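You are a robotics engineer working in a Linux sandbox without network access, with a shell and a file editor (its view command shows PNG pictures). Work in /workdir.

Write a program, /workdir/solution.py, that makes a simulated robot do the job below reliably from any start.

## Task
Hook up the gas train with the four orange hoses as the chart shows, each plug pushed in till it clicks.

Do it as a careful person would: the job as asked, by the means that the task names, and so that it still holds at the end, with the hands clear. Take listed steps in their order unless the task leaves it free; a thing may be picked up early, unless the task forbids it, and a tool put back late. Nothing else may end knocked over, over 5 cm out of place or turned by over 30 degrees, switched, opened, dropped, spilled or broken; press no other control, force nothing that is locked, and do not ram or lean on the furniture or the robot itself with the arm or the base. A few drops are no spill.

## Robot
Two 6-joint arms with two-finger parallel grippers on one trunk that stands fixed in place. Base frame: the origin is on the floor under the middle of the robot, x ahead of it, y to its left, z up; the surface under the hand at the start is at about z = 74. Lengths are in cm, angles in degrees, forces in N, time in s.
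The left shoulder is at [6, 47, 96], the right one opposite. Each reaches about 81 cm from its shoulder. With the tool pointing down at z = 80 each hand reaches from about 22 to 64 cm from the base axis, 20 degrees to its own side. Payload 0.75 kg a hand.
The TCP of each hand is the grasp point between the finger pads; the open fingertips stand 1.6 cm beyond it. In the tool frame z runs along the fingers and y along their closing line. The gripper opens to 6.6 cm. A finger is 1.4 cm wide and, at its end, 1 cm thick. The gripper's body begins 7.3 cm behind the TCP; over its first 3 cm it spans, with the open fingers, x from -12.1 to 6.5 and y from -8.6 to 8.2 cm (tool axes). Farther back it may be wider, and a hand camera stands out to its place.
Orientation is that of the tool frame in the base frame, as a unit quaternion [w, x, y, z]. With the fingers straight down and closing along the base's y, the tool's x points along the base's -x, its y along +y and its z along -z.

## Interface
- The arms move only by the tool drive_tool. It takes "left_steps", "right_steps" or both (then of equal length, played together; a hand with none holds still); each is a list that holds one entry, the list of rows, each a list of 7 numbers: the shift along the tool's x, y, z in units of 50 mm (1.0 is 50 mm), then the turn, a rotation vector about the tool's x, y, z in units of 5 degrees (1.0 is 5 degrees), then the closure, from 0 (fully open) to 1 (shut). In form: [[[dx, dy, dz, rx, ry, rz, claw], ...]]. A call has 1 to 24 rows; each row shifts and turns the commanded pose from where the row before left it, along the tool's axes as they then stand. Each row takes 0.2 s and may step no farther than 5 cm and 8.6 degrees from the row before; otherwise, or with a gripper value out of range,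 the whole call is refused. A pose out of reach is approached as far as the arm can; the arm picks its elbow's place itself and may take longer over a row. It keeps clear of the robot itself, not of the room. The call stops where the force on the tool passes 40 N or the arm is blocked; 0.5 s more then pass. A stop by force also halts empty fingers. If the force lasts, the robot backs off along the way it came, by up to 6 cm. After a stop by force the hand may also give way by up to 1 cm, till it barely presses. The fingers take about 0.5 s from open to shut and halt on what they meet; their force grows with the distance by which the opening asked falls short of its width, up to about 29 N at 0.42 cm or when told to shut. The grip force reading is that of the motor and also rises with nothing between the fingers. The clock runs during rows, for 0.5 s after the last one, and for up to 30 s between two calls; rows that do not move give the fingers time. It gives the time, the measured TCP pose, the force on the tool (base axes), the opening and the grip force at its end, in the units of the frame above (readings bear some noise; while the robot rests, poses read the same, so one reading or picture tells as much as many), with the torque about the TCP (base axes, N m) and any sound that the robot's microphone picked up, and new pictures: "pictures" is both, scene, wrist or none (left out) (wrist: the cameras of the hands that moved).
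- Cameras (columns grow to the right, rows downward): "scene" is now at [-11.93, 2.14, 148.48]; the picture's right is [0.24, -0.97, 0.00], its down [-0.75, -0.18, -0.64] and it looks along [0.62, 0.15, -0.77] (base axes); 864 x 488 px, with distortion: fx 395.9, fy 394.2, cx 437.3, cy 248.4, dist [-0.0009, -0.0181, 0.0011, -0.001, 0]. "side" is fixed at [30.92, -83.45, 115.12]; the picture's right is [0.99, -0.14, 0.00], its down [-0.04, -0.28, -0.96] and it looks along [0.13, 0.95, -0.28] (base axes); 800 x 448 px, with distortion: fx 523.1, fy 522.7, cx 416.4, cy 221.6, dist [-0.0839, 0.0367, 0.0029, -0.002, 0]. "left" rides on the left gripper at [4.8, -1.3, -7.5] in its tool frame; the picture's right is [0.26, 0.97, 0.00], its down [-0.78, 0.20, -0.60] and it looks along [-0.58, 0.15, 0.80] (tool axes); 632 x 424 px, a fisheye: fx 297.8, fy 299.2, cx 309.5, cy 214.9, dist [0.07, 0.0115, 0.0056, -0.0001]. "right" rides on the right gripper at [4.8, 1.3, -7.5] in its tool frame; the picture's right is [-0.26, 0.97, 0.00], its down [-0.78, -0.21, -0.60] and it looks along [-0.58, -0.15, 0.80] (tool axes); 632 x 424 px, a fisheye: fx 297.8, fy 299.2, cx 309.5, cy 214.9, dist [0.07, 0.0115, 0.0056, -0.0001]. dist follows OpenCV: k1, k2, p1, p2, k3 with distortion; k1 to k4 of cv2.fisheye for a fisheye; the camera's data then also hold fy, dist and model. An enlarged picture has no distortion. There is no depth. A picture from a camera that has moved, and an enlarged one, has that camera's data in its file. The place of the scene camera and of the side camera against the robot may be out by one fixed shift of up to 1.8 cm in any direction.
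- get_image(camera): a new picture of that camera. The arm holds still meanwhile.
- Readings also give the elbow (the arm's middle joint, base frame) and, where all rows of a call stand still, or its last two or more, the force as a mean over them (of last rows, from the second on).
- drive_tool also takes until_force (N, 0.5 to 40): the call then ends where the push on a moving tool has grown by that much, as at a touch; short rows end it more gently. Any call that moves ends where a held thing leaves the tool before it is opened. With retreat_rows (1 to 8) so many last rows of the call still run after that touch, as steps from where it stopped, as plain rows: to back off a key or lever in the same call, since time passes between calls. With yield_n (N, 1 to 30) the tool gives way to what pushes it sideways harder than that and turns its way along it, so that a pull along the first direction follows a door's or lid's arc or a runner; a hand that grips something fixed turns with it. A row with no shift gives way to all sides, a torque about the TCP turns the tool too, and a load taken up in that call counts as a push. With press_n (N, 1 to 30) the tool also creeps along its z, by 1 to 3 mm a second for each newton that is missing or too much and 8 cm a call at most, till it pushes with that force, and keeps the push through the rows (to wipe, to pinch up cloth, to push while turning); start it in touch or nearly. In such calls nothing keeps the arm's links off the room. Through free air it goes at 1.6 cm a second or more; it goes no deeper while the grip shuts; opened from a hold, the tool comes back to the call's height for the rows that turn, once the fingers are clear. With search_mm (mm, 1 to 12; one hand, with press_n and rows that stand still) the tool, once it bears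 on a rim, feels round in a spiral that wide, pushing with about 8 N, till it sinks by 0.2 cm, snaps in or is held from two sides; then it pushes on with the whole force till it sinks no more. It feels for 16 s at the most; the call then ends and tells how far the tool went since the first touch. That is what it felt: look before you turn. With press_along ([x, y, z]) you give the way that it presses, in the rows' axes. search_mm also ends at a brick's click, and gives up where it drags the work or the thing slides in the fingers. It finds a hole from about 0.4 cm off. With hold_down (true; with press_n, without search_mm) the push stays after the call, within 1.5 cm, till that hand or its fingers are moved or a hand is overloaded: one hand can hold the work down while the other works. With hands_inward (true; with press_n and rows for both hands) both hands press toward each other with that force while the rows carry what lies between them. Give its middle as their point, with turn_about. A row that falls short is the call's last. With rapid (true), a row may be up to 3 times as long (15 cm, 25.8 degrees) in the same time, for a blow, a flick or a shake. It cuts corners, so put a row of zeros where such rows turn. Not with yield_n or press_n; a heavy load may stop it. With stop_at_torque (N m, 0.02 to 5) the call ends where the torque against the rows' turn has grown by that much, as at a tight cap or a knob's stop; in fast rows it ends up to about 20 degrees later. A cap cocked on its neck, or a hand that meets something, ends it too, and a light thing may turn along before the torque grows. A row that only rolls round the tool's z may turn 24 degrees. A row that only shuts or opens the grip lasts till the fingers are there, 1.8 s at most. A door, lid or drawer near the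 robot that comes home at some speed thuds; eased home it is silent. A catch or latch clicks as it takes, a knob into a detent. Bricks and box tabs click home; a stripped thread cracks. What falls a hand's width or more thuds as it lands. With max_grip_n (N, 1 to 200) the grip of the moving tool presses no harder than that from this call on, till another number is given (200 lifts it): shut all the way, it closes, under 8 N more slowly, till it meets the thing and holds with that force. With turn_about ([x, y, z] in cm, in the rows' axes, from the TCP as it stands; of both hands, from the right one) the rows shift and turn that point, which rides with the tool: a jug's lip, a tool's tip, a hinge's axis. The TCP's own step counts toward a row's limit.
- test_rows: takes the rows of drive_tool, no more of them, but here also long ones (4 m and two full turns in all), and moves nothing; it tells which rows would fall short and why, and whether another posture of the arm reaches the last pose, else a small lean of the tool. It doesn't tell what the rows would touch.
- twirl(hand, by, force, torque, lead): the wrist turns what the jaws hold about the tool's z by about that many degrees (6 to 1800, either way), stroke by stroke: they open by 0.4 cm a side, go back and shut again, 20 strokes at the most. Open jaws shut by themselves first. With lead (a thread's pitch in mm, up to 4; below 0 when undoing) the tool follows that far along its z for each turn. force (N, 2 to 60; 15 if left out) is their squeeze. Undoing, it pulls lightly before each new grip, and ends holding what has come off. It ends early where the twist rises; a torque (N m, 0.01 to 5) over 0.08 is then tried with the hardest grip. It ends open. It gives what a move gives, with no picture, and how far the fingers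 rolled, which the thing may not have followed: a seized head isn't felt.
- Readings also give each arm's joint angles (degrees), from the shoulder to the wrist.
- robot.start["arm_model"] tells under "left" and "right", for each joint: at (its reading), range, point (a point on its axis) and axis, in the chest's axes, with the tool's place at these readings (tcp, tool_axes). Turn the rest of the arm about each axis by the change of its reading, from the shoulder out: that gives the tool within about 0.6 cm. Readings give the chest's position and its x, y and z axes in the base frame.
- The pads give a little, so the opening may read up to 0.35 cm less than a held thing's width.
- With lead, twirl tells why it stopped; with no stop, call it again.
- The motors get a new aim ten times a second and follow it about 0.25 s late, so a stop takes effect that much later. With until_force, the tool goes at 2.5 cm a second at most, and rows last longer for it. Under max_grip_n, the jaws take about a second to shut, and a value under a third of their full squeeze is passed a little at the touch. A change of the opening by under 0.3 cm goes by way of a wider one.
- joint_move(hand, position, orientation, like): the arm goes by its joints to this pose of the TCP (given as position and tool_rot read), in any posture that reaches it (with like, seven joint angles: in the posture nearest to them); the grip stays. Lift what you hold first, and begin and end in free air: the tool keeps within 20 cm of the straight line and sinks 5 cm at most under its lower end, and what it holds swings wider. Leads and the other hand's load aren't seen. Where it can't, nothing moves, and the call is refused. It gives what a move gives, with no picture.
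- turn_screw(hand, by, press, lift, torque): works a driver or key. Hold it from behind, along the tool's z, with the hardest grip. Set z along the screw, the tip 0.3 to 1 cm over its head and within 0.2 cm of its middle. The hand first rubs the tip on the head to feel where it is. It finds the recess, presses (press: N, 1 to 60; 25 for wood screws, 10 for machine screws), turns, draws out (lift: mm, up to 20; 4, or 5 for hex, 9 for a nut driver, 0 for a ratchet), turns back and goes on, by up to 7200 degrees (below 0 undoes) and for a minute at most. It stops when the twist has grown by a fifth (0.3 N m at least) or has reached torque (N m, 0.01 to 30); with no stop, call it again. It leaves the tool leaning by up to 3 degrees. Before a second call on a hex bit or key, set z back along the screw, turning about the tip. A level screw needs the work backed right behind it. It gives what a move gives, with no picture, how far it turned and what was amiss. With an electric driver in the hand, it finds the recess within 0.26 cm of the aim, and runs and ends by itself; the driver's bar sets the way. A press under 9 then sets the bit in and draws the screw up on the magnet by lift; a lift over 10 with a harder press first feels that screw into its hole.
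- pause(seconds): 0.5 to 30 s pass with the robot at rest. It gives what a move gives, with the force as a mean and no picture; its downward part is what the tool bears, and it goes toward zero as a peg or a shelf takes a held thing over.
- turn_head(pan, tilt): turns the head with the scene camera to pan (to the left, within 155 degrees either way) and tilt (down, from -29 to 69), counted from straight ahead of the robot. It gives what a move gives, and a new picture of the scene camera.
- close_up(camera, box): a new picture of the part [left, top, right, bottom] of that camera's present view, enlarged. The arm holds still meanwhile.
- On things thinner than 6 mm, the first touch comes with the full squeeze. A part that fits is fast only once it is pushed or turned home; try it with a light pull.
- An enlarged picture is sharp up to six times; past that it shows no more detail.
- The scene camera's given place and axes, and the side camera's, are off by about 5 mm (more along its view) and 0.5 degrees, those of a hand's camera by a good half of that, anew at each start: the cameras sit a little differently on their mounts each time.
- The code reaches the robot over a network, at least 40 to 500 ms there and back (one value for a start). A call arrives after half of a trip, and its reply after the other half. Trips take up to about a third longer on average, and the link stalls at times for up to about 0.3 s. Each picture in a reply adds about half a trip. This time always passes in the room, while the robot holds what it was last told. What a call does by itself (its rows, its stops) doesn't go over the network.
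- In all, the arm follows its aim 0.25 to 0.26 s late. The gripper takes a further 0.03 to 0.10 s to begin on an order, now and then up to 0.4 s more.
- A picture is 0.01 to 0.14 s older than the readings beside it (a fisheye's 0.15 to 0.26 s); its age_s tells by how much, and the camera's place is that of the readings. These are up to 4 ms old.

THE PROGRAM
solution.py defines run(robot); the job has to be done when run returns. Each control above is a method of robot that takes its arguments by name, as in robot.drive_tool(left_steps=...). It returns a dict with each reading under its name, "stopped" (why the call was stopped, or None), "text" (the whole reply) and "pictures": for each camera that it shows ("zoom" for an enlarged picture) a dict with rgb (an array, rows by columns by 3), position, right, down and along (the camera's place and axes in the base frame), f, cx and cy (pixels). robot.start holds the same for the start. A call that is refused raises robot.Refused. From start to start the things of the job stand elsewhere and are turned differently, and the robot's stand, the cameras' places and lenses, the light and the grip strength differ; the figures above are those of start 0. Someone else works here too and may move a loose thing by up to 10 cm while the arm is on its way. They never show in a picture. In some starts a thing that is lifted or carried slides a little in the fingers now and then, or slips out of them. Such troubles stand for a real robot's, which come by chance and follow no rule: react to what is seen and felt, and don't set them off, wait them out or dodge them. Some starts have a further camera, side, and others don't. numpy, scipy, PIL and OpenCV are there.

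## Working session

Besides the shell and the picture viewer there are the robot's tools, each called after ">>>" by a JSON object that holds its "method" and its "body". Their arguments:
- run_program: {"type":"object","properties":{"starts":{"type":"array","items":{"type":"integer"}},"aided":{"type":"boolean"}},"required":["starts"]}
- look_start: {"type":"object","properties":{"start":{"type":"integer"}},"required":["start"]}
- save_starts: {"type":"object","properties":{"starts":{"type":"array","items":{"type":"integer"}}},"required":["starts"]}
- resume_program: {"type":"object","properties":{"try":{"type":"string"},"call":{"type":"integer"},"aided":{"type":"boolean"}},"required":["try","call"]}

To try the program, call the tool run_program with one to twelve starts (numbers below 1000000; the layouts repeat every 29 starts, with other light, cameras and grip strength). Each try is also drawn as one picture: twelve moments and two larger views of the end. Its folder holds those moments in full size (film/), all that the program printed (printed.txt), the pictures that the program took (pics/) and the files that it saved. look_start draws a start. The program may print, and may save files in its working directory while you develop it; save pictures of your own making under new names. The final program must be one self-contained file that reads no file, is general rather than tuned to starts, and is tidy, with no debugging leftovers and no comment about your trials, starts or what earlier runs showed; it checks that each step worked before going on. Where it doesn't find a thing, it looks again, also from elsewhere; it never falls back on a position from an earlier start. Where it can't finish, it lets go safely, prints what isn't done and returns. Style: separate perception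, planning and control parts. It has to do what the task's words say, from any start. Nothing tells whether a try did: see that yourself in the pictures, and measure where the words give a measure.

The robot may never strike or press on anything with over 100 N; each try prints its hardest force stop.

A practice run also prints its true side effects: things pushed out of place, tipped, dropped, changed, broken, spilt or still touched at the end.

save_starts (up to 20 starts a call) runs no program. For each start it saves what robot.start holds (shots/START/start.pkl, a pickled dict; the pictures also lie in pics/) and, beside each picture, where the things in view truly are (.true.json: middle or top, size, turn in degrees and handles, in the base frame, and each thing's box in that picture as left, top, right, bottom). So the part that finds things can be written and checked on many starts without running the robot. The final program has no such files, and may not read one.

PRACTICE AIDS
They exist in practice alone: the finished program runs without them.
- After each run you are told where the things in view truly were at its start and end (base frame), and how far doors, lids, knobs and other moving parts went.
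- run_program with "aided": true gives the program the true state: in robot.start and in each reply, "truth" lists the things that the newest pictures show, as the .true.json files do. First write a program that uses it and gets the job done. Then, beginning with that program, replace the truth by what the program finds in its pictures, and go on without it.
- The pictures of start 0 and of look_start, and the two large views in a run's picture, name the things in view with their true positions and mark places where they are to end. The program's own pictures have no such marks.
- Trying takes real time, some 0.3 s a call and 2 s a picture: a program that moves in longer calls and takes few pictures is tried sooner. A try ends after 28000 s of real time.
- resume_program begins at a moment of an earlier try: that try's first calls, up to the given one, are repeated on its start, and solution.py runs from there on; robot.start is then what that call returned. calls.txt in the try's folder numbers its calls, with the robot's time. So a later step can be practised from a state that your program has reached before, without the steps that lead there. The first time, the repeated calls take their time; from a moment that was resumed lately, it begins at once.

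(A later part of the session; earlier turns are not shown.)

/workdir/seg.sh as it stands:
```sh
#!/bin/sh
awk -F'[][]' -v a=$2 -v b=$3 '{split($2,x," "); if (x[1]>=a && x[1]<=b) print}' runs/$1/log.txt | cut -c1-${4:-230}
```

>>> {"method": "run_program", "body": {"starts": [12,2,3,9], "aided": true}}

```text
start 12: the program ran to its end; ended at 470 s after 285 calls; force stops 0; side effects: gt hose1 b is still touched; gt hose1 is still touched; picture: runs/028_start12/film.png
truly, at the start (base frame, cm): orange hose middle [32.9, 8.3, 74.4]; hose plug middle [31.2, 23.7, 74.7], turned -174.0 degrees; hose plug middle [34.6, -7.1, 74.7], turned -174.0 degrees; orange hose middle [30.0, -2.0, 74.4]; hose plug middle [31.6, 13.4, 74.7], turned 174.0 degrees; hose plug middle [28.4, -17.4, 74.7], turned 174.0 degrees; orange hose middle [23.9, 3.8, 74.4]; hose plug middle [24.0, 19.3, 74.7], turned 180.0 degrees; hose plug middle [23.8, -11.7, 74.7], turned 180.0 degrees; orange hose middle [20.4, -4.5, 74.4]; hose plug middle [22.4, 10.9, 74.7], turned 173.0 degrees; hose plug middle [18.5, -19.8, 74.7], turned 173.0 degrees; ampoule case middle [28.5, 42.0, 74.9], turned -10.0 degrees
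truly, at the end (base frame, cm): orange hose middle [42.5, 14.9, 98.7]; hose plug middle [42.5, 21.0, 90.8], turned 21.0 degrees; hose plug middle [42.5, 8.0, 90.8], turned 87.0 degrees; orange hose middle [36.3, -4.1, 81.7]; hose plug middle [45.5, 7.5, 78.0], turned -42.0 degrees; hose plug middle [27.7, -14.3, 78.6], turned -47.0 degrees; orange hose middle [23.9, 3.8, 74.4]; hose plug middle [24.0, 19.3, 74.7], turned 180.0 degrees; hose plug middle [23.8, -11.7, 74.7], turned 180.0 degrees; orange hose middle [20.4, -4.5, 74.4]; hose plug middle [22.4, 10.9, 74.7], turned 173.0 degrees; hose plug middle [18.5, -19.8, 74.7], turned 173.0 degrees; ampoule case middle [28.5, 42.0, 74.9], turned -10.0 degrees; brown mailer right inner wall middle [29.8, 51.3, 74.1], turned to 0.0 degrees (shut 90.0, open 0.0); brown mailer right wall top middle [29.8, 54.5, 74.1], turned to 0.0 degrees (shut 90.0, open 0.0); brown mailer right outer wall middle [29.8, 57.7, 74.1], turned to -0.0 degrees (shut 90.0, open 0.0)
truly, parts that move: brown mailer right inner wall turns from 90 (shut) to 0 (open) degrees: 0 at the start, 0 to 0 on the way, 0 at the end; brown mailer right wall top turns from 90 (shut) to 0 (open) degrees: 0 at the start, 0 to 0 on the way, 0 at the end; brown mailer right outer wall turns from 90 (shut) to 0 (open) degrees: -0 at the start, -0 to -0 on the way, -0 at the end
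[190] Setback: the plug could not be lined up with the red port of the washer
[195] Setback: a pose was out of reach
[197] Setback: a pose was out of reach
[199] Setback: a pose was out of reach
[201] Setback: a pose was out of reach
[203] Setback: a pose was out of reach
[205] Setback: a pose was out of reach
[207] Setback: a pose was out of reach
[209] Setback: a pose was out of reach
[211] Setback: a pose was out of reach
[213] Setback: a pose was out of reach
[215] Setback: a pose was out of reach
[217] Setback: a pose was out of reach
[219] Setback: a pose was out of reach
[221] Setback: a pose was out of reach
[223] Setback: a pose was out of reach
[225] Setback: a pose was out of reach
[227] Setback: a pose was out of reach
[229] Setback: a pose was out of reach
[231] Setback: a pose was out of reach
[233] Setback: a pose was out of reach
[235] Setback: a pose was out of reach
[237] Setback: a pose was out of reach
[239] Setback: a pose was out of reach
[241] Setback: a pose was out of reach
[243] Setback: a pose was out of reach
[245] Setback: a pose was out of reach
[247] Setback: a pose was out of reach
[249] Setback: a pose was out of reach
[251] Setback: a pose was out of reach
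[253] Setback: a pose was out of reach
[255] Setback: a pose was out of reach
[257] Setback: a pose was out of reach
[259] Setback: a pose was out of reach
[261] Setback: a pose was out of reach
[263] Setback: a pose was out of reach
[265] Setback: a pose was out of reach
[267] Setback: a pose was out of reach
[269] Setback: a pose was out of reach
[271] Setback: a pose was out of reach
[273] Setback: a pose was out of reach
[275] Setback: a pose was out of reach
[277] Setback: a pose was out of reach
[279] Setback: a pose was out of reach
[281] Setback: a pose was out of reach
[283] Setback: a pose was out of reach
[285] Setback: a pose was out of reach
[285] Not done: the red port of the trap is not joined to the red port of the washer.
[285] Not done: the white port of the washer is not joined to the red port of the dryer.
[285] Not done: the white port of the dryer is not joined to the red port of the bubbler.

start 2: the program ran to its end; ended at 1070 s after 538 calls; force stops 10, the hardest at 49 N; side effects: none; picture: runs/028_start2/film.png
truly, at the start (base frame, cm): orange hose middle [35.3, -11.6, 74.7]; hose plug middle [37.3, 3.8, 74.8], turned 175.0 degrees; hose plug middle [32.8, -26.9, 74.8], turned 170.0 degrees; orange hose middle [30.0, -3.1, 74.9]; hose plug middle [31.3, 12.3, 74.8], turned 177.0 degrees; hose plug middle [27.3, -18.3, 74.8], turned 162.0 degrees; orange hose middle [34.6, -21.3, 74.4]; hose plug middle [28.8, -6.9, 74.7], turned -157.0 degrees; hose plug middle [40.2, -35.8, 74.7], turned -159.0 degrees; orange hose middle [28.1, -14.2, 74.4]; hose plug middle [25.8, 1.1, 74.7], turned -171.0 degrees; hose plug middle [30.5, -29.5, 74.7], turned -171.0 degrees; ampoule case middle [33.5, 37.0, 74.9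], turned -10.0 degrees
truly, at the end (base frame, cm): orange hose middle [47.3, 1.6, 98.7]; hose plug middle [47.5, 7.0, 90.8], turned -10.0 degrees; hose plug middle [47.5, -5.0, 90.8], turned 112.0 degrees; orange hose middle [47.4, 9.7, 98.7]; hose plug middle [47.5, 16.0, 90.8], turned 54.0 degrees; hose plug middle [47.5, 3.0, 90.8], turned 1.0 degrees; orange hose middle [47.2, -12.1, 99.0]; hose plug middle [47.5, -9.0, 90.8], turned 6.0 degrees; hose plug middle [47.6, -17.1, 90.9], turned 122.0 degrees; orange hose middle [28.1, -14.2, 74.4]; hose plug middle [25.8, 1.1, 74.7], turned -171.0 degrees; hose plug middle [30.5, -29.5, 74.7], turned -171.0 degrees; ampoule case middle [33.5, 37.0, 74.9], turned -10.0 degrees; brown mailer right inner wall middle [34.8, 46.3, 74.1], turned to 0.0 degrees (shut 90.0, open 0.0); brown mailer right wall top middle [34.8, 49.5, 74.1], turned to 0.0 degrees (shut 90.0, open 0.0); brown mailer right front ear middle [26.6, 53.6, 74.1], turned to -0.0 degrees (shut 90.0, open 0.0)
truly, parts that move: brown mailer right inner wall turns from 90 (shut) to 0 (open) degrees: 0 at the start, 0 to 0 on the way, 0 at the end; brown mailer right wall top turns from 90 (shut) to 0 (open) degrees: 0 at the start, 0 to 0 on the way, 0 at the end; brown mailer right front ear turns from 90 (shut) to 0 (open) degrees: -0 at the start, -0 to -0 on the way, -0 at the end; brown mailer right outer wall turns from 90 (shut) to 0 (open) degrees: -0 at the start, -0 to -0 on the way, -0 at the end
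[311] Setback: stopped in row 3 (left hand): the force on the tool passed its limit at 46 N (the
[330] Setback: stopped in row 3 (left hand): the force on the tool passed its limit at 45 N (the
[349] Setback: stopped in row 4 (left hand): the force on the tool passed its limit at 49 N (the
[364] Setback: a pose was out of reach
[383] Setback: stopped in row 3 (left hand): the force on the tool passed its limit at 41 N (the
[401] Setback: stopped in row 3 (left hand): the force on the tool passed its limit at 41 N (the
[420] Setback: stopped in row 4 (left hand): the force on the tool passed its limit at 46 N (the
[443] Setback: stopped in row 3 (left hand): the force on the tool passed its limit at 49 N (the
[462] Setback: stopped in row 3 (left hand): the force on the tool passed its limit at 43 N (the
[481] Setback: stopped in row 4 (left hand): the force on the tool passed its limit at 47 N (the
[501] Setback: stopped in row 3 (left hand): the force on the tool passed its limit at 49 N (the
[518] Setback: a pose was out of reach
[533] Setback: the hand met something
[538] Not done: the white port of the dryer is not joined to the red port of the bubbler.

start 3: the program ran to its end; ended at 986 s after 495 calls; force stops 0; side effects: none; picture: runs/028_start3/film.png
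truly, at the start (base frame, cm): orange hose middle [44.3, 11.5, 74.4]; hose plug middle [45.2, 27.0, 74.7], turned 177.0 degrees; hose plug middle [43.4, -4.0, 74.7], turned 177.0 degrees; orange hose middle [39.1, 3.2, 74.4]; hose plug middle [39.0, 18.7, 74.7], turned -179.0 degrees; hose plug middle [39.4, -12.3, 74.7], turned -179.0 degrees; orange hose middle [34.0, 5.2, 74.4]; hose plug middle [33.3, 20.7, 74.7], turned -178.0 degrees; hose plug middle [34.6, -10.3, 74.7], turned -178.0 degrees; orange hose middle [28.5, 5.8, 74.4]; hose plug middle [29.2, 21.3, 74.7], turned 177.0 degrees; hose plug middle [27.9, -9.6, 74.7], turned 177.0 degrees; ampoule case middle [38.5, 47.0, 74.9], turned -10.0 degrees
truly, at the end (base frame, cm): orange hose middle [52.6, -14.5, 98.9]; hose plug middle [52.5, -11.0, 90.8], turned -52.0 degrees; hose plug middle [52.6, -20.1, 90.8], turned 114.0 degrees; orange hose middle [52.3, 10.3, 98.7]; hose plug middle [52.5, 17.0, 90.8], turned -121.0 degrees; hose plug middle [52.4, 5.0, 90.8], turned 52.0 degrees; orange hose middle [52.0, -3.6, 99.0]; hose plug middle [52.5, 1.1, 90.9], turned 14.0 degrees; hose plug middle [52.5, -7.1, 90.8], turned -60.0 degrees; orange hose middle [51.9, 19.7, 98.7]; hose plug middle [52.5, 26.0, 90.8], turned 71.0 degrees; hose plug middle [52.5, 13.0, 90.9], turned -22.0 degrees; ampoule case middle [38.5, 47.0, 74.9], turned -10.0 degrees; brown mailer right inner wall middle [39.8, 56.3, 74.1], turned to 0.0 degrees (shut 90.0, open 0.0); brown mailer right wall top middle [39.8, 59.5, 74.1], turned to 0.0 degrees (shut 90.0, open 0.0); brown mailer right front ear middle [31.6, 63.6, 74.1], turned to -0.0 degrees (shut 90.0, open 0.0)
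truly, parts that move: brown mailer right inner wall turns from 90 (shut) to 0 (open) degrees: 0 at the start, 0 to 0 on the way, 0 at the end; brown mailer right wall top turns from 90 (shut) to 0 (open) degrees: 0 at the start, 0 to 0 on the way, 0 at the end; brown mailer right front ear turns from 90 (shut) to 0 (open) degrees: -0 at the start, -0 to -0 on the way, -0 at the end; brown mailer right outer wall turns from 90 (shut) to 0 (open) degrees: -0 at the start, -0 to -0 on the way, -0 at the end
[346] Setback: stopped in row 4 (right hand): the held thing left the tool; the commanded pose i
[369] Setback: the fingers did not close on one hose
[392] Setback: the fingers did not close on one hose

start 9: the program ran to its end; ended at 1213 s after 600 calls; force stops 0; side effects: none; picture: runs/028_start9/film.png
truly, at the start (base frame, cm): orange hose middle [37.3, 16.7, 74.4]; hose plug middle [37.7, 32.2, 74.7], turned 179.0 degrees; hose plug middle [37.0, 1.2, 74.7], turned 179.0 degrees; orange hose middle [34.3, 8.6, 74.4]; hose plug middle [35.2, 24.1, 74.7], turned 177.0 degrees; hose plug middle [33.5, -6.9, 74.7], turned 177.0 degrees; orange hose middle [31.5, 2.0, 74.4]; hose plug middle [30.8, 17.5, 74.7], turned -177.0 degrees; hose plug middle [32.3, -13.4, 74.7], turned -177.0 degrees; orange hose middle [26.5, 0.9, 74.4]; hose plug middle [27.1, 16.4, 74.7], turned 178.0 degrees; hose plug middle [26.0, -14.6, 74.7], turned 178.0 degrees
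truly, at the end (base frame, cm): orange hose middle [47.2, -9.7, 98.9]; hose plug middle [47.5, -6.0, 90.8], turned 8.0 degrees; hose plug middle [47.5, -15.0, 90.8], turned 124.0 degrees; orange hose middle [47.4, 2.4, 99.0]; hose plug middle [47.5, 6.0, 90.8], turned 26.0 degrees; hose plug middle [47.5, -2.0, 90.8], turned 14.0 degrees; orange hose middle [47.6, 15.5, 98.8]; hose plug middle [47.5, 22.0, 90.8], turned 32.0 degrees; hose plug middle [47.5, 10.0, 90.8], turned -72.0 degrees; orange hose middle [47.3, 24.0, 98.7]; hose plug middle [47.5, 31.0, 90.8], turned -115.0 degrees; hose plug middle [47.5, 18.0, 90.8], turned 69.0 degrees; ampoule case middle [33.5, 52.0, 74.9], turned -10.0 degrees; pressure plate middle [45.0, -51.0, 75.1], turned -90.0 degrees; brown mailer right inner wall middle [34.8, 61.3, 74.1], turned to 0.0 degrees (shut 90.0, open 0.0); brown mailer right wall top middle [34.8, 64.5, 74.1], turned to 0.0 degrees (shut 90.0, open 0.0)
truly, parts that move: brown mailer right inner wall turns from 90 (shut) to 0 (open) degrees: 0 at the start, 0 to 0 on the way, 0 at the end; brown mailer right wall top turns from 90 (shut) to 0 (open) degrees: 0 at the start, 0 to 0 on the way, 0 at the end; brown mailer right outer wall turns from 90 (shut) to 0 (open) degrees: -0 at the start, -0 to -0 on the way, -0 at the end; brown mailer right front ear turns from 90 (shut) to 0 (open) degrees: -0 at the start, -0 to -0 on the way, -0 at the end
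[324] Setback: the fingers did not close on one hose
[347] Setback: the fingers did not close on one hose
[370] Setback: the fingers did not close on one hose
[394] Setback: the fingers did not close on one hose
[418] Setback: the fingers did not close on one hose
[442] Setback: the fingers did not close on one hose
[466] Setback: the fingers did not close on one hose
[488] Setback: the fingers did not close on one hose
```

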